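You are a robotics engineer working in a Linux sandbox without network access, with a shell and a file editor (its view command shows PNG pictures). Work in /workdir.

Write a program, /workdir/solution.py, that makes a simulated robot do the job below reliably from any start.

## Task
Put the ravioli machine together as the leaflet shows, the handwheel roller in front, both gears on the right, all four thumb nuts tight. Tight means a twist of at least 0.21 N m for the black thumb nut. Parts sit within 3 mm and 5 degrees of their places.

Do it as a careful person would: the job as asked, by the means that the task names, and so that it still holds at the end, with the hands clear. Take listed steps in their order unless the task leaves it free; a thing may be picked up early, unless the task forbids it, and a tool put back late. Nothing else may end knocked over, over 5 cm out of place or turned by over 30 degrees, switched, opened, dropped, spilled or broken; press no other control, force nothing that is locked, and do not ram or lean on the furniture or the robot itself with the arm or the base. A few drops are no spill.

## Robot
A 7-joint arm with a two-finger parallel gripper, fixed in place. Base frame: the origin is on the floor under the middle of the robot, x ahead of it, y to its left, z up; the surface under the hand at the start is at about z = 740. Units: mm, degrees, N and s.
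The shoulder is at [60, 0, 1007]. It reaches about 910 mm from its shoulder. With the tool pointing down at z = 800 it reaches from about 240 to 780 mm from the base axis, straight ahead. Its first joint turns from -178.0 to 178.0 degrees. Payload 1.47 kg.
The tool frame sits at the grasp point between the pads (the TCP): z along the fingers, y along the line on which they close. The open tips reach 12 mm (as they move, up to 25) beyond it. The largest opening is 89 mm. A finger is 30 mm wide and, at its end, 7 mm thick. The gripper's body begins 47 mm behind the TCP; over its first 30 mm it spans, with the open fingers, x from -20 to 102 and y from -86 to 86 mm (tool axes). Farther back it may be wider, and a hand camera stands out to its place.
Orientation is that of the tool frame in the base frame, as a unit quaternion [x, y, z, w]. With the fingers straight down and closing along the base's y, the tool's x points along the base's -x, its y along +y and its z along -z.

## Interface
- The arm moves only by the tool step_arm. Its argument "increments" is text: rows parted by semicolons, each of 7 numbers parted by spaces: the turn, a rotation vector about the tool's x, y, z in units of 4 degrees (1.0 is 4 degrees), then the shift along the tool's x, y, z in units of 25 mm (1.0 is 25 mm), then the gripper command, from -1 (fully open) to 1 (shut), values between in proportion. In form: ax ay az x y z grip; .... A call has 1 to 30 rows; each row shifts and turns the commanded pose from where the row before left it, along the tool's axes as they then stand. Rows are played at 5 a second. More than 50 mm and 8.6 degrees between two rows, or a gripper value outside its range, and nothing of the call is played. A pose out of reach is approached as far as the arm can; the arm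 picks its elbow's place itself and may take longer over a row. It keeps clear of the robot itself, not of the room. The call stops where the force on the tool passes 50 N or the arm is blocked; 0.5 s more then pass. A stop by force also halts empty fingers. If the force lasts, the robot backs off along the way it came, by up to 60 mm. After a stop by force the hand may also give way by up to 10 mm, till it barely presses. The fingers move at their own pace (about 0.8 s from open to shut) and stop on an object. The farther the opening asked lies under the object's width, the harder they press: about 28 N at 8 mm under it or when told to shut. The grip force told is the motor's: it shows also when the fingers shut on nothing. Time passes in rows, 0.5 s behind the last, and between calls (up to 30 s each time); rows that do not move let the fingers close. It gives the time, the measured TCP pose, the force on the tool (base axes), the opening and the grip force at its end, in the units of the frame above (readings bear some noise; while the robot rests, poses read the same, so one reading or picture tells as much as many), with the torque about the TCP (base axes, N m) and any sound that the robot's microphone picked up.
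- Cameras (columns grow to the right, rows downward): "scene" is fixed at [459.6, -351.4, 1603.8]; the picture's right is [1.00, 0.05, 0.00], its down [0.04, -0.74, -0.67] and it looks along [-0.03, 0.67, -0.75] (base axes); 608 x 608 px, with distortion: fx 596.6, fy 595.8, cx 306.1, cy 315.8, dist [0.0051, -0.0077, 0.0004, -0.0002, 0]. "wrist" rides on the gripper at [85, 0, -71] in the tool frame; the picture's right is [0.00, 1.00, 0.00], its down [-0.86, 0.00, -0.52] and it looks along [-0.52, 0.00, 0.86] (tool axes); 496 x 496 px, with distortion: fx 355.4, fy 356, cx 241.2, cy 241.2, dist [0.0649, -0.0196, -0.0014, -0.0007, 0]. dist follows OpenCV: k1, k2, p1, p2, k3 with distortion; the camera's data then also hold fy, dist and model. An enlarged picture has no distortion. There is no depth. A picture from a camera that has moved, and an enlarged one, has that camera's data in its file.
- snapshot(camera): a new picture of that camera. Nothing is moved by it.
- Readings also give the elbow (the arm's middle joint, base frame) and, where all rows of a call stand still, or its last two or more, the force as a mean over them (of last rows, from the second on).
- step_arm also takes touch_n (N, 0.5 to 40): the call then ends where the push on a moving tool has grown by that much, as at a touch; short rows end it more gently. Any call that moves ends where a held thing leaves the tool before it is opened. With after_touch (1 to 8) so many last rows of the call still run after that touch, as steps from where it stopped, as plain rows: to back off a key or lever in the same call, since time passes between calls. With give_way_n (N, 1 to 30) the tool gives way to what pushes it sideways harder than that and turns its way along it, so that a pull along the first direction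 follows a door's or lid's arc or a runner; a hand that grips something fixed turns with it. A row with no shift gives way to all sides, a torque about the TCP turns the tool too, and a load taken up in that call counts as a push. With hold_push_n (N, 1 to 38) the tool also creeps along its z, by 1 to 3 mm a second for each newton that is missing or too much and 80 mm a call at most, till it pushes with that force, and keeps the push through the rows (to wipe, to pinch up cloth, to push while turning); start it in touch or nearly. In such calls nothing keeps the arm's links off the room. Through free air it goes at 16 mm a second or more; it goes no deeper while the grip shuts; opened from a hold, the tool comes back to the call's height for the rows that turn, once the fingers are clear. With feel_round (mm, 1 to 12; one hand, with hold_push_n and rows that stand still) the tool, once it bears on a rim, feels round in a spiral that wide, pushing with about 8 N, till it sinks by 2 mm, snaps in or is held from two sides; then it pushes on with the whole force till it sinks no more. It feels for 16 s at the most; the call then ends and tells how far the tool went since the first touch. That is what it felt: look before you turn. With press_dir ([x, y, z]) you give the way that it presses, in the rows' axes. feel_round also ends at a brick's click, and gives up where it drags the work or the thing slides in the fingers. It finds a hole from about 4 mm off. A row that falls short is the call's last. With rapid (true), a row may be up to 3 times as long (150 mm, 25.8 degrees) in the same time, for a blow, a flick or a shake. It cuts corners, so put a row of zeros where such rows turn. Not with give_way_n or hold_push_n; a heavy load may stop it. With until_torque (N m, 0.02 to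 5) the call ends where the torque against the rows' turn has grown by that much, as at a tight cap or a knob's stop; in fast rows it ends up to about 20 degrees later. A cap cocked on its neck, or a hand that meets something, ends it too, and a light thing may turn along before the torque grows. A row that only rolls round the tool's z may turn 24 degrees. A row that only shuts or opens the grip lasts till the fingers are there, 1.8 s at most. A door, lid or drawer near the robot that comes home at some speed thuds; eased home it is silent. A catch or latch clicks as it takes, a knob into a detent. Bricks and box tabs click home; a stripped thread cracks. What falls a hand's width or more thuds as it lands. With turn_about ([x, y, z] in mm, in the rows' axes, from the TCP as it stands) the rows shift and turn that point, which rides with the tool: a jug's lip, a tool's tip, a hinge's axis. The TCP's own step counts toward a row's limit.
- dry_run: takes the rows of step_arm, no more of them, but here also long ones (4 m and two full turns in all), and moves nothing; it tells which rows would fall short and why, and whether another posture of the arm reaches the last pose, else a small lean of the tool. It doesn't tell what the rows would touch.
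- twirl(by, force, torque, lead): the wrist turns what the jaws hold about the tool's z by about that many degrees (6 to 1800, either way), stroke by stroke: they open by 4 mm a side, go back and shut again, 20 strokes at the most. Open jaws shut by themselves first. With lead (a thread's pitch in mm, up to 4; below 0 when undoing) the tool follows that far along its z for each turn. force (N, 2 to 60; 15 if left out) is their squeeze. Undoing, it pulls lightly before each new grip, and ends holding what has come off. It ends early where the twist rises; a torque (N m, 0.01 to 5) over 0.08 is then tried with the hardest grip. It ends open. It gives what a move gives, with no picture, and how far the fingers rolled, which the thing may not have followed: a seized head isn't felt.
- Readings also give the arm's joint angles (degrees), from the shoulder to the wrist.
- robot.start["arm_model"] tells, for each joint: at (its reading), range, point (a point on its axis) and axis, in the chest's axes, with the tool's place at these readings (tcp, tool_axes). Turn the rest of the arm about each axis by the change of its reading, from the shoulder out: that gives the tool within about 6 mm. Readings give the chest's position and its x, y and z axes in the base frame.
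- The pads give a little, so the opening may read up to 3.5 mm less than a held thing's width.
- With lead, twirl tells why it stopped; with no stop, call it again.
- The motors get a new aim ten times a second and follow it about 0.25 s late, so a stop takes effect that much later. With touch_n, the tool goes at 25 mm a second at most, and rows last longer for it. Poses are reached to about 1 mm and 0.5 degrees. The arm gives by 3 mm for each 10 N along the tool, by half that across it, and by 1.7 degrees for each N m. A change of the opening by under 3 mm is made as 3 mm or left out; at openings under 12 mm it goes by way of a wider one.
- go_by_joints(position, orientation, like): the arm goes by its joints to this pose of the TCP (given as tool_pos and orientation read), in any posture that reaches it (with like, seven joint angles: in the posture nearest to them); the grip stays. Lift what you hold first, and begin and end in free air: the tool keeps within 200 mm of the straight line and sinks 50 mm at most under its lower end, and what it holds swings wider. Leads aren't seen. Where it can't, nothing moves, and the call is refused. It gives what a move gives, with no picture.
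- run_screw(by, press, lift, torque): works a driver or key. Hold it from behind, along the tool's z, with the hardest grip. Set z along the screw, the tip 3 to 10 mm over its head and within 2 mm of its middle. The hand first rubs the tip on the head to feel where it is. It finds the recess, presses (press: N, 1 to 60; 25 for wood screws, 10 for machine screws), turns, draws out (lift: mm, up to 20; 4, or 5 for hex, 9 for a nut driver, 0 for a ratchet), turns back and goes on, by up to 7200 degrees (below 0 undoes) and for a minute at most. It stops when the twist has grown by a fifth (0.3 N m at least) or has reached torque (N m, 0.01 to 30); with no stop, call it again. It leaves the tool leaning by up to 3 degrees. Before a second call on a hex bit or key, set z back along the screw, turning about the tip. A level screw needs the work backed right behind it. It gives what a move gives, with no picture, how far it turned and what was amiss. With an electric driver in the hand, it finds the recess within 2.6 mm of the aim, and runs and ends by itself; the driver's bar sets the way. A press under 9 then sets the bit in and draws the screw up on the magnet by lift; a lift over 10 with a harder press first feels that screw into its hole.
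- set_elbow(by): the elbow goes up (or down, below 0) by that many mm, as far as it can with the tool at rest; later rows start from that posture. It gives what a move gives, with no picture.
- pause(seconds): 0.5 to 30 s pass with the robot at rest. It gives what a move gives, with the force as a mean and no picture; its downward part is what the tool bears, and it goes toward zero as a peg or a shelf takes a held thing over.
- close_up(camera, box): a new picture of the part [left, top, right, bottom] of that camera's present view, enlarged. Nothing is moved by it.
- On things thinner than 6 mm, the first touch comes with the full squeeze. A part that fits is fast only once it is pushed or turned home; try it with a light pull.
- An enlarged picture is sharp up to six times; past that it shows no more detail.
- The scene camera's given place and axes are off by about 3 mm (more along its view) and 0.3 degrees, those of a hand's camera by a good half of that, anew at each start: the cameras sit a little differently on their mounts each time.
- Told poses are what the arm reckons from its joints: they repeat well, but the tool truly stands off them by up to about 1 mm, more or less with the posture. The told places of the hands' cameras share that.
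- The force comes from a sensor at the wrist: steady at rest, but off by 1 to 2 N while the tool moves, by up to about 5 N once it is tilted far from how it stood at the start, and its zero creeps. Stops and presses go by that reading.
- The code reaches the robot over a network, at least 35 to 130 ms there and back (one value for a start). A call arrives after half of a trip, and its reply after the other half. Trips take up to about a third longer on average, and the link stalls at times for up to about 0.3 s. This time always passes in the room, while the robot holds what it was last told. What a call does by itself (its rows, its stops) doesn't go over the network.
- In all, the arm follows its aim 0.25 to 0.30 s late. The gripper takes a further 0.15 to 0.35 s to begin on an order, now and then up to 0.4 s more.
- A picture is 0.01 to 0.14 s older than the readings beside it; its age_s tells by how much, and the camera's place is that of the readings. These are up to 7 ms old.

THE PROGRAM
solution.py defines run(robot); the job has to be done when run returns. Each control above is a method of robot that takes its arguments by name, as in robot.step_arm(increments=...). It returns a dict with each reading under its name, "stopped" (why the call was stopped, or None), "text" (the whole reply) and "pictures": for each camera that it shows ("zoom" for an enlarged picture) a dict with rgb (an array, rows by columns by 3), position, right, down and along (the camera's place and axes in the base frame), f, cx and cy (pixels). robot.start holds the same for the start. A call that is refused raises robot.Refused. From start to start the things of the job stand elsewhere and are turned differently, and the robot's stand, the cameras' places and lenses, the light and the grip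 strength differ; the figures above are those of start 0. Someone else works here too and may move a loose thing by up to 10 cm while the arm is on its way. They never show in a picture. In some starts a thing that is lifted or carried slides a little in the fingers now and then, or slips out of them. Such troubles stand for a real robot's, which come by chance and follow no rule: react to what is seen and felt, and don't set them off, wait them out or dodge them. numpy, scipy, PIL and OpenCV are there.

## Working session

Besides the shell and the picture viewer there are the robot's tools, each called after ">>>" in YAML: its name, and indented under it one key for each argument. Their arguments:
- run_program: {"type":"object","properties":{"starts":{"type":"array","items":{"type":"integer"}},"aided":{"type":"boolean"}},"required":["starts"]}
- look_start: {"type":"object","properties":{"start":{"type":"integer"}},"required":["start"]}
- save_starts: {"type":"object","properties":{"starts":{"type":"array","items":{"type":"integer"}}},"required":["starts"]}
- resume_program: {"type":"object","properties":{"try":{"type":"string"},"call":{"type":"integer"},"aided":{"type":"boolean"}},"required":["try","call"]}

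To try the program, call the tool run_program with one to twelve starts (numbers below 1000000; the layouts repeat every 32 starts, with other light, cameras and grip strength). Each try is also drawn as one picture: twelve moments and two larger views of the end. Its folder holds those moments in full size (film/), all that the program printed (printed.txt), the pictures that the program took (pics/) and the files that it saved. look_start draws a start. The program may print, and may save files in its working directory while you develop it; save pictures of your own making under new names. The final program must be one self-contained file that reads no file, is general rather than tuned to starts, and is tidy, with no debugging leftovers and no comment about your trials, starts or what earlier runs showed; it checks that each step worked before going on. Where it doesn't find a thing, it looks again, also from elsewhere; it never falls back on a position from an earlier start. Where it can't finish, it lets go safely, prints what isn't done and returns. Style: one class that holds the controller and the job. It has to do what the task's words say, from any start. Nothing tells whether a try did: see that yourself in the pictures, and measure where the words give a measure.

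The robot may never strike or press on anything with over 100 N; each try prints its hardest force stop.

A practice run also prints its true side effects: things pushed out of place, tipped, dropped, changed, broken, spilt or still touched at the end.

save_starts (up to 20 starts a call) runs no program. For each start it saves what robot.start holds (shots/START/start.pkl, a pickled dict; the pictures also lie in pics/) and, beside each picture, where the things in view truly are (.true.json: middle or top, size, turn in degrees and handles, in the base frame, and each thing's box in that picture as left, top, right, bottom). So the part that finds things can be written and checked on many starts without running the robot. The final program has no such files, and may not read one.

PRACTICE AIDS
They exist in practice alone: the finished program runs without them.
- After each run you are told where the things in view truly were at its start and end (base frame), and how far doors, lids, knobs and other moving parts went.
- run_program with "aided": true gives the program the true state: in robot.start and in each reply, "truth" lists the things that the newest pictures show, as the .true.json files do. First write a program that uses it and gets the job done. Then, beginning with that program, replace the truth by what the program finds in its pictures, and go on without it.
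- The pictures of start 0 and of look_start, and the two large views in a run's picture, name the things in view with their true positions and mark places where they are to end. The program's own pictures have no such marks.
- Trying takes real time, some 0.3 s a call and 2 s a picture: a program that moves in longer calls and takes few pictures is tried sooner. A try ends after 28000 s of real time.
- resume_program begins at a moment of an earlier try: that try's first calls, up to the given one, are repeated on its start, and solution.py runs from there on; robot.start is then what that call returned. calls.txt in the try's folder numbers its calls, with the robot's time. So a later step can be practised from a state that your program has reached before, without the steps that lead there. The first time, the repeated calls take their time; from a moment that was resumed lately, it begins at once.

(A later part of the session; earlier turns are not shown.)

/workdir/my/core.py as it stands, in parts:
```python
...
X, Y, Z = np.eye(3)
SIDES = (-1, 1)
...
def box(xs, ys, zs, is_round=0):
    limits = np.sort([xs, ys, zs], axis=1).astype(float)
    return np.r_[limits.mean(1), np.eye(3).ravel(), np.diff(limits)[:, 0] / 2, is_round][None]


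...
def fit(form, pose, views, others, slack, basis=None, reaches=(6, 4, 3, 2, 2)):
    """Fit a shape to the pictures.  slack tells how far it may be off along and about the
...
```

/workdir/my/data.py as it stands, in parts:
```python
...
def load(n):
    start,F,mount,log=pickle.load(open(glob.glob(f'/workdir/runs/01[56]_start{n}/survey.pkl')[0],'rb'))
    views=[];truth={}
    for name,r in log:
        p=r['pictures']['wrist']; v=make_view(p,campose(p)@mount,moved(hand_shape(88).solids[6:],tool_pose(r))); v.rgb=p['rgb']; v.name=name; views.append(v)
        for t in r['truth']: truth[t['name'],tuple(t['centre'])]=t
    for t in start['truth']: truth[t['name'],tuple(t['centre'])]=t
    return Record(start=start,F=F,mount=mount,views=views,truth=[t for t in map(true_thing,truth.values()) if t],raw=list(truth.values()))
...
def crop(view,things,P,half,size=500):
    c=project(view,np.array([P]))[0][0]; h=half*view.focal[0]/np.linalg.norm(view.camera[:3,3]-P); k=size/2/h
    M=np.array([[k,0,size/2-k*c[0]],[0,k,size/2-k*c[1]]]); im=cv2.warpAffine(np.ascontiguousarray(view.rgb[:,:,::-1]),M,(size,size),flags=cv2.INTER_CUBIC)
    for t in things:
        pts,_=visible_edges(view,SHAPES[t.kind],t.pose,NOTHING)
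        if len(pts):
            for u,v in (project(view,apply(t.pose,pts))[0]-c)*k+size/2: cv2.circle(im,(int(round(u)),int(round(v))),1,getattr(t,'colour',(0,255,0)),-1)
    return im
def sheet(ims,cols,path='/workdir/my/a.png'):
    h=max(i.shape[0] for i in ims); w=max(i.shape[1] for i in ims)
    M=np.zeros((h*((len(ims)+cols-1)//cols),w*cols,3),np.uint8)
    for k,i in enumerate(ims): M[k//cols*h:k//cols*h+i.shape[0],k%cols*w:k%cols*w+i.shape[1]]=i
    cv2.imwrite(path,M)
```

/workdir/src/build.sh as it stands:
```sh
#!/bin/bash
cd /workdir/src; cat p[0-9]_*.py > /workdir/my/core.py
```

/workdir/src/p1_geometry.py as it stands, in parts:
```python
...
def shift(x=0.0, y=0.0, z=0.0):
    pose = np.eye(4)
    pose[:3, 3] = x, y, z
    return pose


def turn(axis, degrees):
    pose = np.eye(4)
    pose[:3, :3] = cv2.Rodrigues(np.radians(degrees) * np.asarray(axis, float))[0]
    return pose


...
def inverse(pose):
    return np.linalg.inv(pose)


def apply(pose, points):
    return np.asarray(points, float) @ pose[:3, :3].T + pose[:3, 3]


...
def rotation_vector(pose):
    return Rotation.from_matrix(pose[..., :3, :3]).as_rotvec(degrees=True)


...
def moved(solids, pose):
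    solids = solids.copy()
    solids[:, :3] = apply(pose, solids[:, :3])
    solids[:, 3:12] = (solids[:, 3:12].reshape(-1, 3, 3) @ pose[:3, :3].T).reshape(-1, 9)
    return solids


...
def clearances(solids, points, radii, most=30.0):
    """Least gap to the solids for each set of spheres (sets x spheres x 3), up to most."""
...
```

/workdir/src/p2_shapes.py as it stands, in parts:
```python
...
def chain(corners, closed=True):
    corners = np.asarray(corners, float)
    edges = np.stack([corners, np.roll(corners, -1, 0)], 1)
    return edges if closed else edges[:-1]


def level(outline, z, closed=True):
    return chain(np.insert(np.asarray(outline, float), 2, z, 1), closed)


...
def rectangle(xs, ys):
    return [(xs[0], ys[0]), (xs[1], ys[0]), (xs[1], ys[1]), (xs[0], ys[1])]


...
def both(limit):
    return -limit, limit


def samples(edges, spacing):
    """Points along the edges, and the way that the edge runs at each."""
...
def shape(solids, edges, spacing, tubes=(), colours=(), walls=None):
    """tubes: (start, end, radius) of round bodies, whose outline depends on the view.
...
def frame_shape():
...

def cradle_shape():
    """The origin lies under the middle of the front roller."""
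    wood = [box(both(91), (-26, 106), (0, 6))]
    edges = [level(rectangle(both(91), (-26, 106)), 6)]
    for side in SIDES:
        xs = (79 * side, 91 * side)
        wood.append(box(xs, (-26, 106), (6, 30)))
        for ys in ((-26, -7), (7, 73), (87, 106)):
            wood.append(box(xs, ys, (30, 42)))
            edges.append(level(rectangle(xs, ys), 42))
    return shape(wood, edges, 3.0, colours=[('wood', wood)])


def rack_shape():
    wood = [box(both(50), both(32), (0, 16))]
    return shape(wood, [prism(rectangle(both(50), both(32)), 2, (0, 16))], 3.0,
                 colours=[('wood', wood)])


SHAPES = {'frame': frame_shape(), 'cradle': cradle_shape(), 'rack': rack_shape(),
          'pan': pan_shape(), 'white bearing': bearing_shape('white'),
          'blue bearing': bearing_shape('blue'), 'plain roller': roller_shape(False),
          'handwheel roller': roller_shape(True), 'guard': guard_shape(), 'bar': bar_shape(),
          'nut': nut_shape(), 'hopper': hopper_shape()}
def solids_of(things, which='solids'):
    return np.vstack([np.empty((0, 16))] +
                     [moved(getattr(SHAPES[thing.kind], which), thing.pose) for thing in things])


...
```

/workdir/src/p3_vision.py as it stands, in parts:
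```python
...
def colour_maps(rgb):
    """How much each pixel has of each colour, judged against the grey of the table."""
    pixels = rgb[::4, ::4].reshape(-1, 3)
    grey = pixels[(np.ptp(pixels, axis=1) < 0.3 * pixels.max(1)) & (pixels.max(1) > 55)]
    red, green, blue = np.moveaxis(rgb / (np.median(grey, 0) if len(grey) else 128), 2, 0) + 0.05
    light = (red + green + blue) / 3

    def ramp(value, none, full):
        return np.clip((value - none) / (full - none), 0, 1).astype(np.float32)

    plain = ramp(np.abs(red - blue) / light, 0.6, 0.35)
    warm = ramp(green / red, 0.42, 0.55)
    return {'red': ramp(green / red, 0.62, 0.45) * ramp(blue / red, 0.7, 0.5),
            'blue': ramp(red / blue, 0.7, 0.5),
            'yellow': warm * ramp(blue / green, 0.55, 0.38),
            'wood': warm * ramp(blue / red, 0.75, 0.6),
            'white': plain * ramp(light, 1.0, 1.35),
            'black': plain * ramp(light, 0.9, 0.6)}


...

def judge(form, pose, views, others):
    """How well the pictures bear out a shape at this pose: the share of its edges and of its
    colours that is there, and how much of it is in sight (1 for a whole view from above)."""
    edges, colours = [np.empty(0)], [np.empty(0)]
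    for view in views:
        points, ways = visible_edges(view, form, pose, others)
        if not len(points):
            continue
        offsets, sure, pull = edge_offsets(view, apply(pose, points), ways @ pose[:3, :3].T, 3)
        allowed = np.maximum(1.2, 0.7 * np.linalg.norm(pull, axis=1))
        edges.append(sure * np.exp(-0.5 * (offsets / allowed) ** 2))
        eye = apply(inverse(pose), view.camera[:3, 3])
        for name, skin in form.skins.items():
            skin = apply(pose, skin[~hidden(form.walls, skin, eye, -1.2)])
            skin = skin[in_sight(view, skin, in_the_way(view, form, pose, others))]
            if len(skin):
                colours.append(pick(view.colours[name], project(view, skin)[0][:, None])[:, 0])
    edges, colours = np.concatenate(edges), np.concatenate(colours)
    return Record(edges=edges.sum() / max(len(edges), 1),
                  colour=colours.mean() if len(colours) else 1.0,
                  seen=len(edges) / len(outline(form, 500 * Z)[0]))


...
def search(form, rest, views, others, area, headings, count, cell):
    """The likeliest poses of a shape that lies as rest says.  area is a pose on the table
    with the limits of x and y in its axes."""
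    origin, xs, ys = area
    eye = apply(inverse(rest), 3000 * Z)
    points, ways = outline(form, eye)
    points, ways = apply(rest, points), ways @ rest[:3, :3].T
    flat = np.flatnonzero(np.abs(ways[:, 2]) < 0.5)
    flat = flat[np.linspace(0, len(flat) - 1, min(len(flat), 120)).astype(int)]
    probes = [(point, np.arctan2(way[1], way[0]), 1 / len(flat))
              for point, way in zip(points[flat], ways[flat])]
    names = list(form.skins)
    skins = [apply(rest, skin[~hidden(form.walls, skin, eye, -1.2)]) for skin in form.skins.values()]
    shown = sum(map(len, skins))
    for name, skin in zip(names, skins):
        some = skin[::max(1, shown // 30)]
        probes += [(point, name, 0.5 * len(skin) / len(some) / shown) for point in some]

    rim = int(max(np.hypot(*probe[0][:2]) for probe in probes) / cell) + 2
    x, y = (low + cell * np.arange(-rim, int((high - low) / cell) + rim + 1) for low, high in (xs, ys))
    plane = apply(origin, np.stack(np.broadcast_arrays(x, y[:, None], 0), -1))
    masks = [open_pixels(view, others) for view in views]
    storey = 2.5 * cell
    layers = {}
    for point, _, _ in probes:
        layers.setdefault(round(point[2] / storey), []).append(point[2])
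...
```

View /workdir/my/a.png

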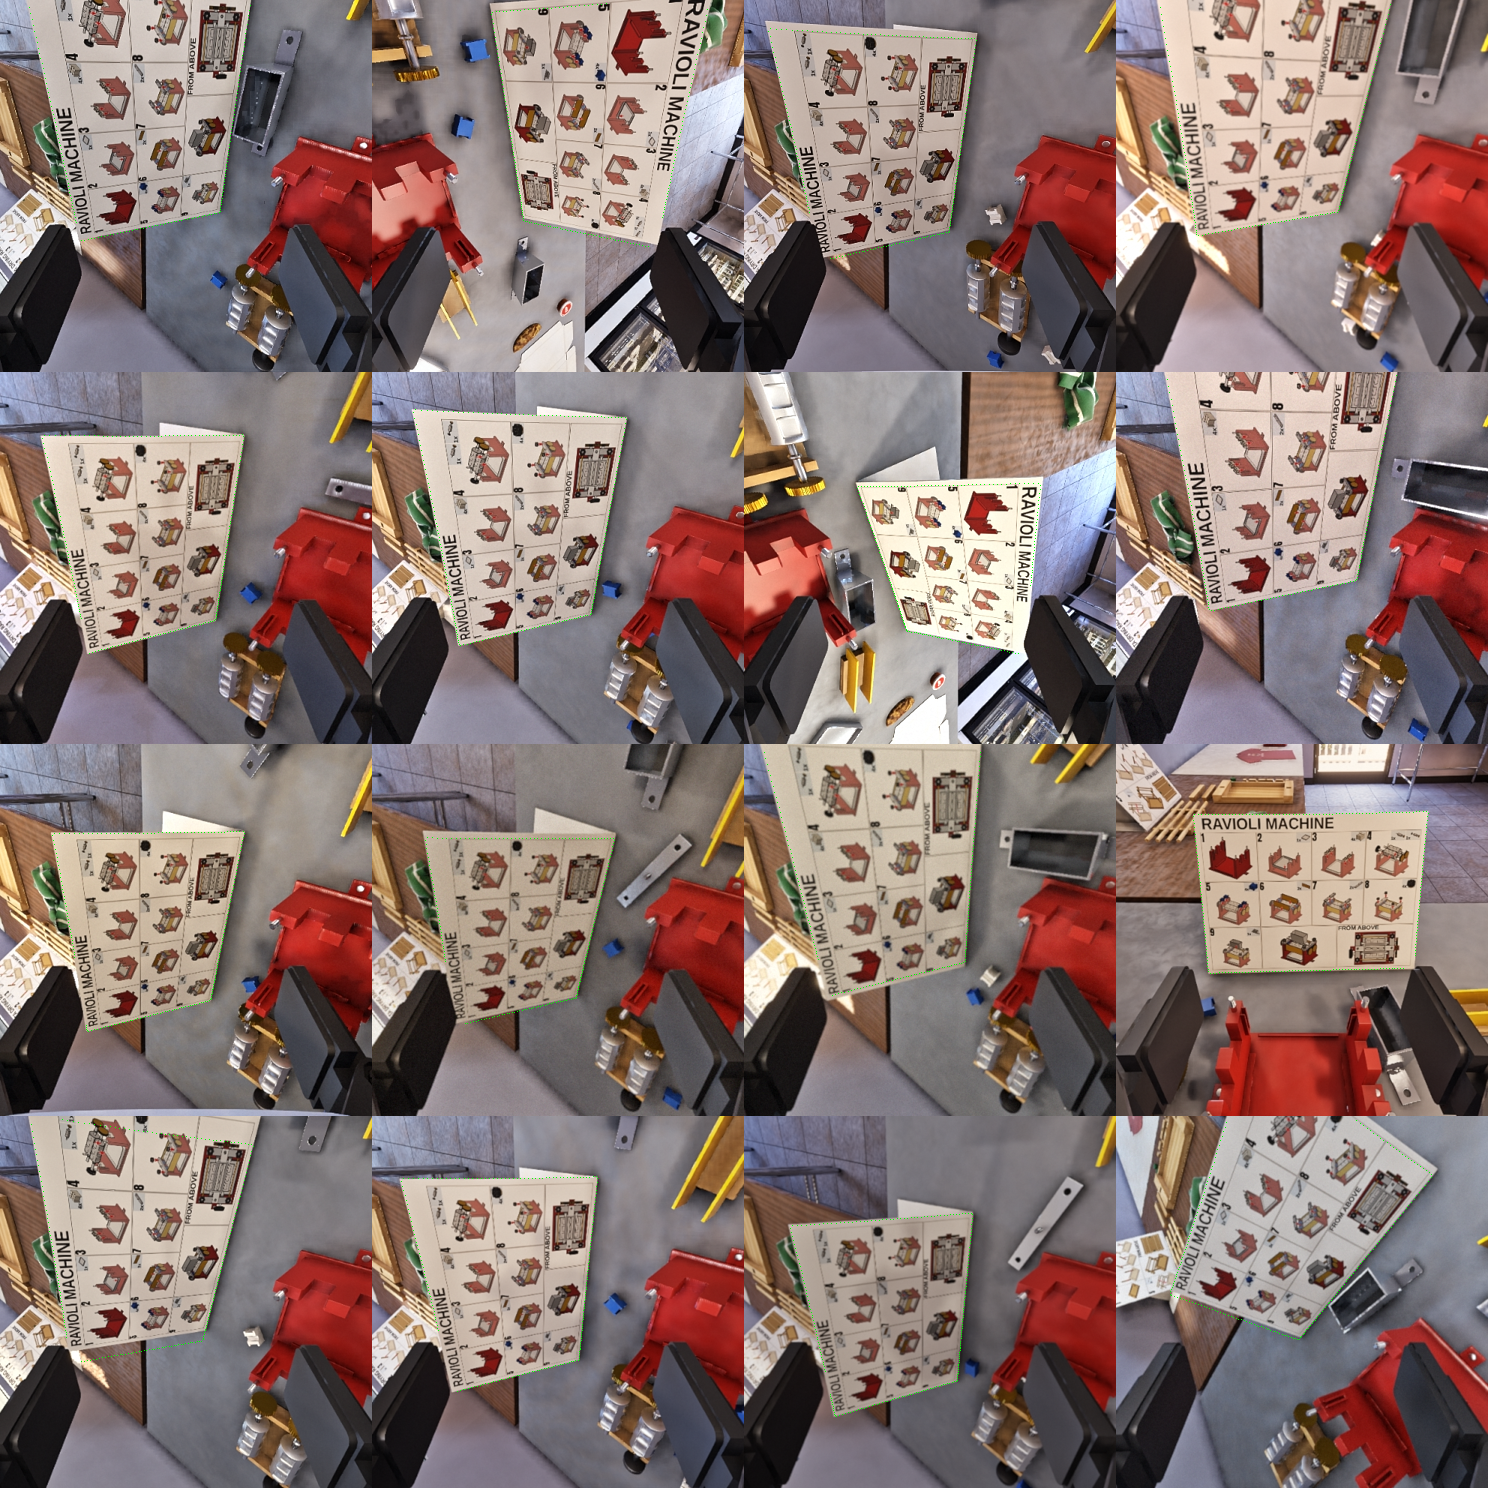

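```bash
cd /workdir/my; cat > t4.py <<'E'
from data import *
ims=[]
for n,vs in ((4,(5,6)),(2,(6,)),(11,(5,))):
    d=load(n); T={t.kind:t for t in d.truth}
    C=T['handwheel roller'].pose@shift(z=-36)
    print(n,(inverse(C)@T['plain roller'].pose)[:3,3])
    for v in vs[:2]: ims.append(crop(d.views[v],[Record(kind='cradle',pose=C)],apply(C,(0,40,20)),135,500))
for n,vs in ((4,(8,9)),):
    d=load(n); G=[t for t in d.truth if t.kind=='guard']; R=G[0].pose.copy(); R[:3,3]=(G[0].pose[:3,3]+G[1].pose[:3,3])/2-6*Z
    for v in vs: ims.append(crop(d.views[v],[Record(kind='rack',pose=R)],apply(R,(0,0,20)),100,500))
sheet(ims,3)
E
python3 t4.py
```

```text
4 [-0.4 80.  36. ]
2 [ 0.3 80.  36. ]
11 [ 0.3 79.3 36. ]
```

View /workdir/my/a.png

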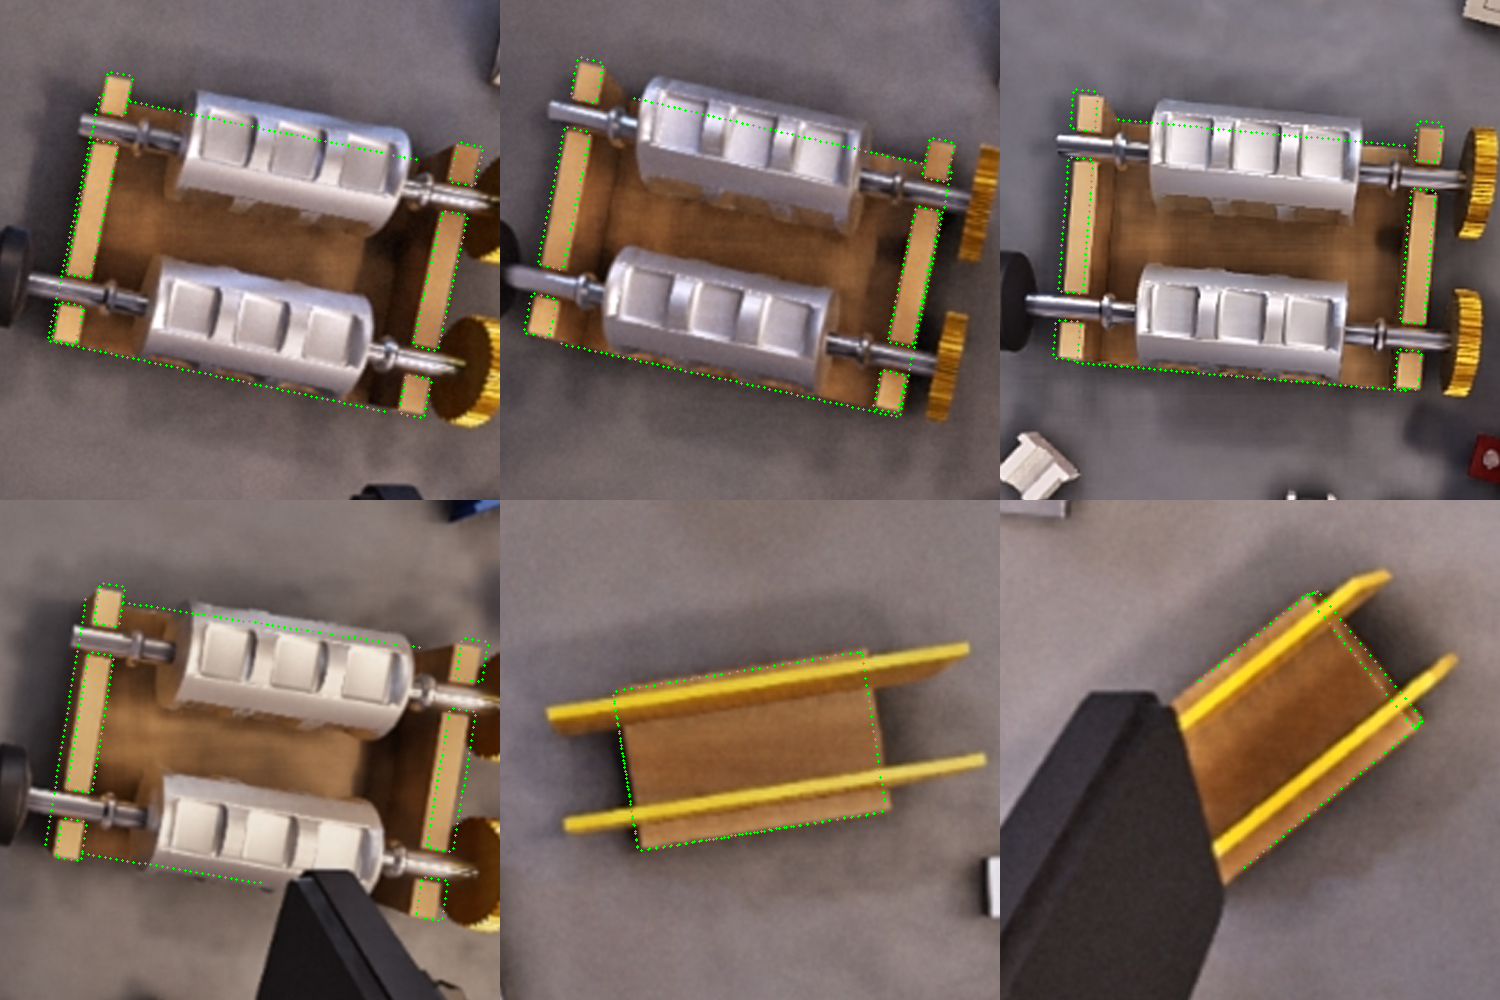

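```bash
cd /workdir/src; python3 - <<'E'
s=open('p2_shapes.py').read()
a=s.index('def cradle_shape'); b=s.index('def rack_shape')
s=s[:a]+'''def cradle_shape():
    wood = [box(both(90), both(65), (0, 6))]
    edges = [level(rectangle(both(90), both(65)), 6)]
    for side in SIDES:
        xs = (80 * side, 90 * side)
        wood.append(box(xs, both(65), (6, 30)))
        for ys in ((-65, -46.5), both(33.5), (46.5, 65)):
            wood.append(box(xs, ys, (30, 42)))
            edges.append(level(rectangle(xs, ys), 42))
    return shape(wood, edges, 3.0, colours=[('wood', wood)])


def leaflet_shape():
    lean = shift(z=6) @ turn(X, -30)
    sheet = np.insert(rectangle(both(210), (0, 298)), 1, 0, 1)
    return shape([moved(box(both(210), (0, 8), (0, 298)), lean), box(both(210), (0, 192), (0, 3))],
                 [chain(apply(lean, sheet))], 6.0)


'''+s[b:]
s=s.replace("SHAPES = {'frame': frame_shape(), 'cradle'","SHAPES = {'frame': frame_shape(), 'leaflet': leaflet_shape(),\n          'cradle'")
open('p2_shapes.py','w').write(s)
E
./build.sh; cd ../my; cat > t5.py <<'E'
from data import *
import collections
ORDER=[('leaflet',1,0,range(-30,31,2),4.0),('handwheel roller',1,36,range(0,360,3),2.5),('plain roller',1,36,range(0,360,3),2.5),('guard',2,6,range(0,180,2),2.0),('cradle',1,0,range(0,180,3),2.5),('rack',1,0,range(0,180,4),2.5),
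('pan',1,0,range(0,180,3),2.5),('hopper',1,0,range(0,180,3),2.0),('bar',2,0,range(0,180,3),2.0),('blue bearing',4,0,range(0,180,10),1.5),('white bearing',4,0,range(0,180,10),1.5),('nut',4,0,range(0,45,11),1.5)]
def overlap(t,things):
    c,r=SHAPES[t.kind].hull
    return clearances(solids_of(things),apply(t.pose,c)[None],r)[0]
out={}
for n in map(int,sys.argv[1:]):
    d=load(n); things=[Record(kind='frame',pose=d.F)]; views=d.views[5:10]; T0=time.time(); line=[]
    for kind,count,z,heads,cell in ORDER:
        form=SHAPES[kind]; O=solids_of(things,'walls'); t0=time.time()
        area=(d.F,both(200),(130,330)) if kind=='leaflet' else (d.F,both(680),(-270,280))
        cands=[]
        for sc,P in search(form,shift(z=z),views,O,area,heads,count+(9 if kind=='leaflet' else 3),cell):
            P=fit(form,P,views,O,np.array([8,8,0,0,0,10])); j=judge(form,P,views,O)
            cands.append(Record(kind=kind,pose=P,sc=sc,j=j,q=j.edges*(0.3+0.7*j.colour)))
        cands.sort(key=lambda c:-c.q); got=[]; rej=None
        for c in cands:
            if any(np.linalg.norm(c.pose[:3,3]-g.pose[:3,3])<15 for g in got): continue
            if len(got)<count: got.append(c)
            elif rej is None: rej=c
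        things+=got; s=''
        for c in got:
            tr=[t for t in d.truth if t.kind==kind]
            e=min([(np.linalg.norm(t.pose[:2,3]-c.pose[:2,3]),abs((rotation_vector(inverse(t.pose)@c.pose)[2]+90)%180-90)) for t in tr] or [(-1,0)])
            c.err=e; s+=' [%.2f e%.2f c%.2f s%.1f d%.1f/%.1f]'%(c.sc,c.j.edges,c.j.colour,c.j.seen,*e)
        if rej: s+='  X[%.2f e%.2f c%.2f s%.1f]'%(rej.sc,rej.j.edges,rej.j.colour,rej.j.seen)
        print('%2d %-8s %.1fs'%(n,kind[:8],time.time()-t0),s,flush=True)
    pickle.dump(things,open(f'/workdir/my/things{n}.pkl','wb'))
E
python3 t5.py 4 0
```

```text
 4 leaflet  0.4s  [0.41 e0.81 c1.00 s0.6 d-1.0/0.0]  X[0.39 e0.75 c1.00 s0.6]
 4 handwhee 4.6s  [1.10 e0.61 c0.86 s2.4 d0.8/0.3]  X[0.85 e0.54 c0.56 s2.3]
 4 plain ro 4.2s  [1.01 e0.65 c0.80 s2.4 d0.8/0.4]  X[0.66 e0.23 c0.59 s2.1]
 4 guard    4.2s  [1.03 e0.73 c0.84 s2.0 d1.4/0.6] [1.03 e0.71 c0.82 s2.0 d1.1/0.6]  X[0.97 e0.49 c0.74 s2.1]
 4 cradle   3.4s  [0.94 e0.66 c0.97 s1.9 d-1.0/0.0]
 4 rack     1.5s  [0.99 e0.74 c0.98 s3.2 d-1.0/0.0]  X[0.82 e0.50 c0.80 s3.1]
 4 pan      1.1s  [0.61 e0.84 c1.00 s1.3 d1.0/0.0]  X[0.49 e0.52 c1.00 s1.4]
 4 hopper   1.7s  [0.56 e0.71 c1.00 s1.6 d2.0/0.2]  X[0.43 e0.34 c1.00 s0.5]
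 4 bar      2.2s  [0.75 e0.84 c1.00 s1.7 d1.2/0.3] [0.55 e0.64 c1.00 s1.6 d19.5/0.3]  X[0.55 e0.48 c1.00 s0.7]
 4 blue bea 4.8s  [0.99 e0.67 c0.94 s4.5 d0.9/0.6] [0.95 e0.68 c0.90 s3.7 d0.7/0.3] [0.87 e0.64 c0.92 s3.4 d1.5/0.2] [0.86 e0.60 c0.90 s2.5 d1.4/0.4]  X[0.57 e0.00 c1.00 s0.0]
 4 white be 4.8s  [0.95 e0.64 c0.99 s1.5 d0.8/0.1] [0.93 e0.69 c0.82 s2.4 d1.1/0.1] [0.72 e0.41 c0.89 s0.1 d378.7/77.9] [0.76 e0.38 c0.82 s1.9 d605.0/7.9]  X[0.72 e0.25 c0.96 s0.5]
 4 nut      2.9s  [0.85 e0.99 c1.00 s0.0 d-1.0/0.0] [0.98 e0.85 c0.98 s1.5 d-1.0/0.0] [0.95 e0.81 c0.99 s1.8 d-1.0/0.0] [1.04 e0.80 c0.91 s1.8 d-1.0/0.0]  X[0.88 e0.79 c0.88 s1.8]
 0 leaflet  0.4s  [0.39 e0.78 c1.00 s0.6 d-1.0/0.0]  X[0.36 e0.63 c1.00 s0.5]
 0 handwhee 5.0s  [1.06 e0.57 c0.86 s2.7 d1.2/0.7]  X[0.85 e0.56 c0.54 s2.5]
 0 plain ro 3.8s  [1.02 e0.65 c0.78 s2.7 d1.5/0.6]  X[0.66 e0.20 c0.61 s2.6]
 0 guard    2.8s  [1.05 e0.67 c0.61 s1.6 d1.1/0.2] [1.11 e0.64 c0.67 s1.4 d4.7/0.5]  X[1.03 e0.38 c0.57 s1.5]
 0 cradle   3.4s  [0.90 e0.64 c0.97 s2.0 d-1.0/0.0]
 0 rack     1.6s  [1.09 e0.76 c0.97 s2.8 d-1.0/0.0]  X[0.89 e0.49 c0.77 s2.9]
 0 pan      0.9s  [0.70 e0.74 c1.00 s1.9 d2.1/0.5]
 0 hopper   1.7s  [0.74 e0.77 c1.00 s2.5 d0.3/0.1]  X[0.50 e0.37 c1.00 s1.2]
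 0 bar      2.2s  [0.62 e0.78 c1.00 s2.4 d1.1/0.0] [0.62 e0.75 c1.00 s2.1 d0.4/0.0]  X[0.54 e0.42 c1.00 s0.3]
 0 blue bea 5.6s  [0.76 e0.68 c0.96 s2.8 d0.8/0.6] [0.75 e0.67 c0.94 s2.8 d1.1/0.6] [0.91 e0.61 c0.97 s3.3 d0.9/0.5] [0.92 e0.63 c0.89 s3.5 d1.8/0.2]  X[0.59 e0.00 c1.00 s0.0]
 0 white be 6.2s  [0.92 e0.71 c0.82 s2.2 d1.2/1.3] [0.78 e0.75 c0.71 s2.1 d1.6/0.5] [0.94 e0.59 c0.97 s1.3 d1.4/0.7] [0.89 e0.64 c0.69 s3.8 d1.9/0.6]  X[0.75 e0.46 c0.84 s0.5]
 0 nut      3.7s  [0.96 e0.81 c1.00 s1.8 d1.7/44.3] [0.92 e0.78 c1.00 s1.8 d1.4/45.8] [0.96 e0.81 c0.94 s1.8 d216.8/54.7] [1.05 e0.75 c0.97 s2.1 d99.7/37.3]  X[0.73 e0.25 c0.99 s1.7]
```

```bash
cd /workdir/src; python3 - <<'E'
s=open('p3_vision.py').read()
s=s.replace('''def judge(form, pose, views, others):''','''def balance(ways):
    """Weights that let the few edges across a long part count beside the many along it."""
    group = np.abs(ways).argmax(1)
    weights = (np.bincount(group)[group] + 0.03 * len(ways)) ** -0.6
    return weights / weights.mean()


def judge(form, pose, views, others):''')
s=s.replace("edges.append(sure * np.exp(-0.5 * (offsets / allowed) ** 2))","edges.append(balance(ways) * sure * np.exp(-0.5 * (offsets / allowed) ** 2))")
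s=s.replace('''    flat = flat[np.linspace(0, len(flat) - 1, min(len(flat), 120)).astype(int)]
    probes = [(point, np.arctan2(way[1], way[0]), 1 / len(flat))
              for point, way in zip(points[flat], ways[flat])]
''','''    shares = np.cumsum(balance(ways[flat])) / len(flat)
    chosen, times = np.unique(flat[np.searchsorted(shares, np.linspace(0.005, 0.995, 100))], return_counts=True)
    probes = [(point, np.arctan2(way[1], way[0]), weight)
              for point, way, weight in zip(points[chosen], ways[chosen], times / 100)]
''')
open('p3_vision.py','w').write(s)
s=open('../my/t5.py').read()
s=s.replace("q=j.edges*(0.3+0.7*j.colour)","q=j.edges*(0.3+0.7*j.colour)*j.seen/(j.seen+0.25)").replace("else 3)","else 5)")
open('../my/t5.py','w').write(s)
E
./build.sh; cd ../my; (OMP_NUM_THREADS=1 python3 t5.py 0 1 2 3 4 5 6 7 > o1.txt &  OMP_NUM_THREADS=1 python3 t5.py 8 9 10 11 12 13 14 15 > o2.txt; wait); cat > t6.py <<'E'
from data import *
import collections,re
R=collections.defaultdict(list); Xs=collections.defaultdict(list)
for l in open('o1.txt').readlines()+open('o2.txt').readlines():
    k=l[3:11]; n=int(l[:2]); bad=False
    for m in re.finditer(r'(X?)\[([\d.-]+) e([\d.]+) c([\d.]+) s([\d.]+)(?: d([\d.-]+)/([\d.]+))?',l):
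        sc,e,c,s=map(float,m.groups()[1:5]); q=e*(0.3+0.7*c)*s/(s+0.25)
        if m[1]: Xs[k].append(q)
        else:
            R[k].append(q)
            if not k.startswith('nut') and (float(m[6])>3.5 or float(m[7])>4): bad=True
    if bad: print(l,end='')
for k in R: print(k,'true low',np.sort(R[k])[:5]*100,'false high',np.sort(Xs[k])[::-1][:4]*100)
E
python3 t6.py
```

```text
 0 guard    4.4s  [1.01 e0.67 c0.61 s1.6 d1.1/0.2] [1.06 e0.60 c0.67 s1.5 d4.8/0.5]  X[0.94 e0.45 c0.63 s1.5]
 1 white be 5.1s  [0.95 e0.71 c0.75 s2.5 d0.7/0.3] [0.70 e0.73 c0.67 s2.9 d1.0/0.0] [0.89 e0.67 c0.67 s2.8 d1.1/0.3] [0.65 e0.32 c0.75 s0.6 d253.1/2.6]  X[0.67 e0.27 c0.59 s0.7]
 2 white be 5.3s  [0.97 e0.72 c0.81 s2.7 d1.0/0.7] [0.95 e0.72 c0.70 s2.8 d1.9/0.2] [0.75 e0.72 c0.66 s2.3 d1.5/1.9] [0.75 e0.45 c0.86 s0.8 d149.2/36.2]  X[0.73 e0.27 c0.91 s0.5]
 3 white be 5.5s  [0.92 e0.60 c0.79 s3.9 d0.9/0.4] [0.89 e0.59 c0.81 s2.7 d0.4/0.1] [0.72 e0.47 c0.49 s3.3 d1.0/0.2] [0.70 e0.32 c0.62 s1.4 d161.3/10.0]  X[0.67 e0.32 c0.81 s0.6]
 4 guard    4.0s  [1.01 e0.71 c0.84 s2.0 d1.4/0.6] [0.90 e0.58 c0.76 s2.1 d24.6/1.0]  X[1.00 e0.53 c0.81 s2.0]
 4 white be 5.1s  [0.97 e0.65 c0.99 s1.5 d0.8/0.1] [0.94 e0.69 c0.82 s2.4 d1.1/0.1] [0.74 e0.42 c0.88 s2.2 d590.4/8.6] [0.74 e0.41 c0.91 s2.2 d568.7/8.4]  X[0.75 e0.44 c0.84 s2.2]
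 5 white be 5.9s  [0.96 e0.74 c0.77 s2.5 d1.1/0.3] [0.90 e0.67 c0.65 s4.0 d0.4/0.2] [0.84 e0.62 c0.77 s2.8 d0.8/0.1] [0.75 e0.38 c0.95 s1.1 d371.0/51.8]  X[0.69 e0.28 c0.69 s2.8]
 6 plain ro 7.4s  [0.91 e0.47 c0.43 s2.3 d4.1/2.7]  X[0.64 e0.25 c0.43 s2.1]
 6 white be 5.8s  [0.90 e0.70 c0.95 s1.7 d0.8/0.4] [0.92 e0.66 c0.77 s3.0 d0.5/0.7] [0.70 e0.30 c0.73 s1.1 d435.5/11.9] [0.69 e0.30 c0.67 s1.0 d360.5/61.7]  X[0.72 e0.29 c0.51 s0.9]
 7 white be 5.6s  [0.97 e0.76 c0.84 s1.5 d1.6/0.6] [0.91 e0.60 c0.56 s3.1 d1.4/0.0] [0.79 e0.00 c1.00 s0.0 d365.4/88.8] [0.78 e0.00 c1.00 s0.0 d411.1/1.2]  X[0.76 e0.00 c1.00 s0.0]
 8 bar      4.2s  [0.69 e0.78 c1.00 s2.2 d0.6/0.4] [0.49 e0.62 c1.00 s0.7 d319.5/7.4]  X[0.49 e0.32 c1.00 s0.9]
 8 blue bea 6.9s  [0.89 e0.65 c0.87 s3.3 d0.3/1.5] [0.81 e0.62 c0.90 s2.8 d0.7/0.9] [0.97 e0.59 c0.92 s3.9 d1.2/1.0] [0.60 e0.78 c0.00 s1.8 d159.9/20.6]  X[0.54 e0.43 c0.00 s1.8]
 8 white be 5.2s  [1.03 e0.74 c0.96 s1.1 d1.1/1.0] [0.91 e0.55 c0.92 s1.4 d0.4/1.3] [0.78 e0.64 c0.56 s2.5 d0.4/2.7] [0.71 e0.28 c0.87 s1.1 d317.9/1.1]  X[0.72 e0.00 c1.00 s0.0]
 9 guard    4.0s  [0.96 e0.78 c0.80 s2.1 d1.5/0.4] [0.90 e0.53 c0.69 s2.1 d20.7/0.5]  X[0.94 e0.47 c0.74 s2.0]
 9 white be 5.0s  [0.96 e0.67 c0.92 s2.9 d0.9/0.8] [0.98 e0.62 c0.87 s2.9 d1.4/1.7] [0.92 e0.60 c0.71 s3.9 d1.9/1.1] [0.71 e0.31 c0.95 s0.6 d306.8/13.7]  X[0.71 e0.25 c0.94 s0.5]
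10 white be 5.4s  [0.92 e0.58 c0.87 s2.3 d0.6/0.7] [0.89 e0.61 c0.73 s2.9 d0.4/0.3] [0.80 e0.49 c0.60 s2.3 d0.4/0.7] [0.69 e0.40 c0.53 s0.8 d125.6/67.7]  X[0.73 e0.25 c1.00 s0.1]
11 guard    5.2s  [1.03 e0.81 c0.88 s2.3 d1.4/0.1] [0.99 e0.46 c0.75 s2.3 d27.1/0.1]  X[1.18 e0.44 c0.77 s2.1]
11 blue bea 5.0s  [1.01 e0.68 c0.92 s4.8 d1.1/0.4] [0.63 e0.68 c0.85 s2.8 d0.3/0.3] [0.97 e0.64 c0.90 s3.7 d0.6/0.5] [0.58 e0.68 c0.00 s3.6 d73.0/69.5]  X[0.55 e0.63 c0.00 s2.9]
11 white be 4.5s  [1.00 e0.64 c0.95 s2.5 d0.9/0.6] [0.90 e0.68 c0.93 s1.5 d1.7/0.3] [0.70 e0.31 c0.90 s1.3 d410.3/41.3] [0.88 e0.71 c0.00 s2.5 d0.8/0.4]  X[0.71 e0.22 c0.93 s0.6]
12 guard    4.7s  [0.97 e0.77 c0.51 s2.2 d0.7/0.7] [1.02 e0.53 c0.68 s2.1 d20.2/0.0]  X[1.00 e0.50 c0.71 s2.1]
14 guard    4.7s  [1.09 e0.70 c0.80 s2.0 d0.3/0.4] [1.03 e0.72 c0.74 s2.1 d6.4/0.4]  X[1.01 e0.64 c0.72 s2.1]
14 white be 5.1s  [0.78 e0.61 c0.76 s3.4 d1.5/0.1] [0.91 e0.57 c0.87 s2.0 d0.3/0.2] [0.84 e0.59 c0.58 s2.6 d0.8/0.2] [0.69 e0.24 c1.00 s1.2 d197.1/65.0]  X[0.70 e0.27 c0.69 s0.2]
15 white be 5.1s  [0.86 e0.58 c0.92 s1.4 d2.6/2.0] [0.83 e0.64 c0.73 s1.4 d3.2/1.2] [0.90 e0.61 c0.68 s2.9 d1.4/0.6] [0.70 e0.35 c0.77 s0.8 d501.3/73.5]  X[0.68 e0.30 c0.42 s1.9]
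leaflet  true low [48.7 51.3 51.3 53.5 53.5] false high [48.  46.6 45.7 43.1]
handwhee true low [39.2 39.3 39.4 39.7 40.5] false high [34.5 33.1 30.9 30.7]
plain ro true low [22.9 25.5 34.9 35.2 35.2] false high [19.6 18.5 18.  17.8]
guard    true low [34.2 36.8 37.1 39.5 42.1] false high [46.  45.9 43.7 42. ]
cradle   true low [43.7 46.6 47.4 48.7 49.1] false high [28.1 26.2 24.1 23.2]
rack     true low [48.4 55.2 55.4 58.2 58.6] false high [37.8 37.2 36.1 35.1]
pan      true low [62.9 64.  64.5 66.  66.9] false high [63.4 60.7 59.3 50.7]
hopper   true low [48.3 53.2 55.7 55.7 56.9] false high [44.  34.7 32.9 32.8]
bar      true low [45.7 60.5 61.9 62.3 62.9] false high [45.  38.3 38.3 35.3]
blue bea true low [19.1 20.5 48.8 49.3 49.5] false high [20.7 20.5 20.  19.8]
white be true low [ 0.   0.  18.5 18.6 19.4] false high [35.1 27.4 25.1 20.1]
nut      true low [54.1 55.6 56.9 58.  58.8] false high [24.7 22.6 22.3 21.6]
```

```bash
cd /workdir/my; cat > t7.py <<'E'
from data import *
ims=[]
for n in (1,2,3,4,6,7,8,10,11,14):
    d=load(n); th=pickle.load(open(f'things{n}.pkl','rb')); O=solids_of([t for t in th if t.kind not in('white bearing','nut')],'walls')
    for t in d.truth:
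        if t.kind=='white bearing' and min(np.linalg.norm(t.pose[:3,3]-g.pose[:3,3]) for g in th if g.kind==t.kind)>5:
            js=[judge(SHAPES[t.kind],t.pose,[v],O) for v in d.views[5:10]]
            print(n,(inverse(d.F)@t.pose)[:2,3],' '.join('e%.2f c%.2f s%.1f'%(j.edges,j.colour,j.seen) for j in js if j.seen))
            for i in np.argsort([-j.seen for j in js])[:2]: ims.append(crop(d.views[5+i],[],t.pose[:3,3]+11*Z,60,190))
sheet(ims,8)
E
python3 t7.py
```

```text
1 [-326.6 -167.6] e0.55 c0.51 s0.2 e0.78 c0.39 s0.2
2 [-200.5  -60. ] e0.64 c0.73 s1.1 e0.60 c0.75 s1.4
3 [-362.3 -188.4] e0.53 c0.71 s0.3 e0.54 c0.90 s1.6
4 [-177.1 -180. ] e0.65 c0.62 s1.4 e0.56 c0.72 s0.8
4 [-114.2 -156.7] e0.56 c0.62 s1.4 e0.55 c0.93 s1.4
6 [-324.7 -186.9] e0.66 c0.62 s1.5
6 [ 100.3 -130.2] e0.51 c0.61 s1.2 e0.57 c0.51 s1.5
7 [-168.5 -171.7] e0.54 c0.67 s1.5 e0.37 c0.85 s0.8
7 [-361.4 -154.7] e0.62 c0.63 s1.5
8 [-214.9 -102.9] e0.56 c0.85 s1.3 e0.72 c0.84 s1.4
10 [-384.6 -149.7] e0.52 c0.73 s1.5
11 [-257.8 -186.5] e0.60 c0.71 s1.5 e0.54 c0.71 s1.3
14 [-214.7 -162.2] e0.44 c0.41 s0.3 e0.54 c0.78 s1.5
```

View /workdir/my/a.png

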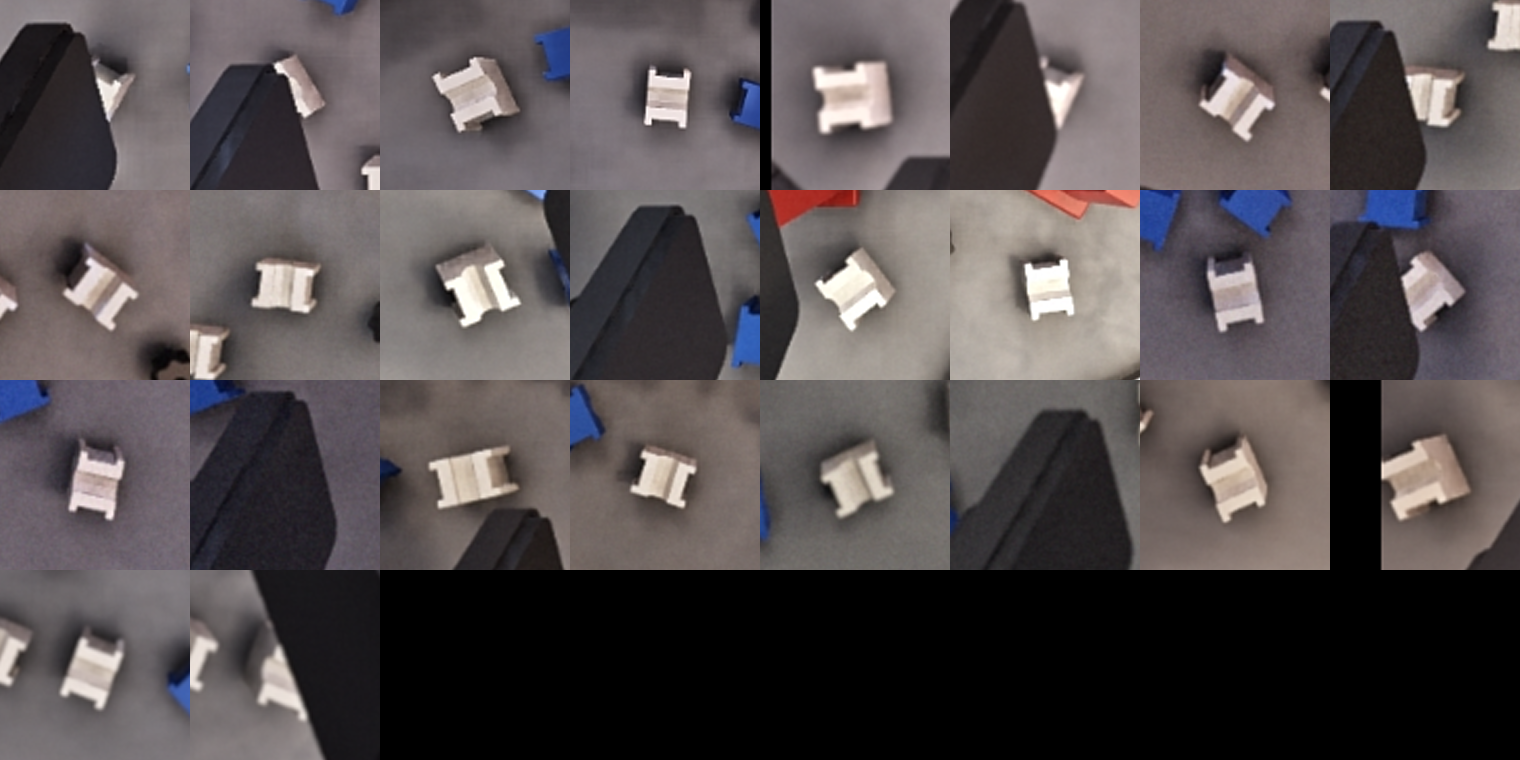

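```bash
cd /workdir/src; python3 - <<'E'
s=open('p3_vision.py').read()
s=s.replace('''        probes += [(point, name, 0.5 * len(skin) / len(some) / shown) for point in some]
''','''        weight = 0.5 * len(skin) / shown
        probes += [(point, name, weight / len(some)) for point in some]
        low, high = skin.min(0) - 9, skin.max(0) + 9
        probes += [(np.array([x, y, high[2] - 9]), name, -weight / 10)
                   for x, y in samples(chain(rectangle(*zip(low[:2], high[:2]))), np.inf)[0]]
        probes += [(np.array([x, y, high[2] - 9]), name, -weight / 10)
                   for x, y in rectangle(*zip(low[:2], high[:2]))]
''')
s=s.replace("'yellow': warm * ramp(blue / green, 0.55, 0.38)","'yellow': warm * ramp(blue / green, 0.68, 0.48)")
open('p3_vision.py','w').write(s)
s=open('../my/t5.py').read()
s=s.replace("if any(np.linalg.norm(c.pose[:3,3]-g.pose[:3,3])<15 for g in got): continue","if got and overlap(c,got)<-1.5 or kind not in('rack','cradle') and overlap(c,things)<-4: continue")
s=s.replace("if len(got)<count: got.append(c)","if len(got)<count and c.q>0.3: got.append(c)")
s=s.replace("('guard',2,6,range(0,180,2),2.0),('cradle',1,0,range(0,180,3),2.5)","('cradle',1,0,range(0,180,3),2.5),('guard',2,6,range(0,180,2),2.0)")
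s=s.replace("count+(9 if kind=='leaflet' else 5)","count+8")
s=s.replace("        if rej:","        if len(got)<count: s+=' MISSING'\n        if rej:")
open('../my/t5.py','w').write(s)
s=open('../my/t6.py').read()
s=s.replace("bad=False","bad='MISS' in l")
open('../my/t6.py','w').write(s)
E
./build.sh; cd ../my; (OMP_NUM_THREADS=1 python3 t5.py 0 1 2 3 4 5 6 7 > o1.txt &  OMP_NUM_THREADS=1 python3 t5.py 8 9 10 11 12 13 14 15 > o2.txt; wait); python3 t6.py
```

```text
 8 bar      4.0s  [0.69 e0.78 c1.00 s2.2 d0.6/0.4] MISSING  X[0.49 e0.00 c1.00 s0.0]
 8 blue bea 7.6s  [0.89 e0.65 c0.87 s3.3 d0.3/1.5] [0.81 e0.62 c0.90 s2.8 d0.7/0.9] [0.96 e0.59 c0.92 s3.9 d1.2/1.0] MISSING  X[0.60 e0.78 c0.00 s1.8]
leaflet  true low [55.1 62.1] false high [49.4 44. ]
handwhee true low [44.  50.5] false high [37.7 30.1]
plain ro true low [46.7 56.2] false high [20.9 17.7]
cradle   true low [49.5 55.7] false high [35.4 34.9]
guard    true low [52.3 52.7 60.6 61. ] false high [60.6 47.1]
rack     true low [63.3 70. ] false high [26.7 20.9]
pan      true low [64.5 66. ] false high [61.7 59.3]
hopper   true low [63.1 68.2] false high [35.6 34.5]
bar      true low [65.2 66.1 70. ] false high [30.1  0. ]
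blue bea true low [52.3 52.9 54.3 54.9 55.5] false high [20.5 18.5]
white be true low [40.3 44.1 48.4 48.5 54.1] false high [0. 0.]Traceback (most recent call last):
  File "/workdir/my/t5.py", line 15, in <module>
    for sc,P in search(form,shift(z=z),views,O,area,heads,count+8,cell):
                ~~~~~~^^^^^^^^^^^^^^^^^^^^^^^^^^^^^^^^^^^^^^^^^^^^^^^^^
  File "/workdir/my/core.py", line 650, in search
    low, high = skin.min(0) - 9, skin.max(0) + 9
                ~~~~~~~~^^^
    return umr_minimum(a, axis, None, out, keepdims, initial, where)
ValueError: zero-size array to reduction operation minimum which has no identity
Traceback (most recent call last):
  File "/workdir/my/t5.py", line 15, in <module>
    for sc,P in search(form,shift(z=z),views,O,area,heads,count+8,cell):
                ~~~~~~^^^^^^^^^^^^^^^^^^^^^^^^^^^^^^^^^^^^^^^^^^^^^^^^^
  File "/workdir/my/core.py", line 650, in search
    low, high = skin.min(0) - 9, skin.max(0) + 9
                ~~~~~~~~^^^
ValueError: zero-size array to reduction operation minimum which has no identity
```

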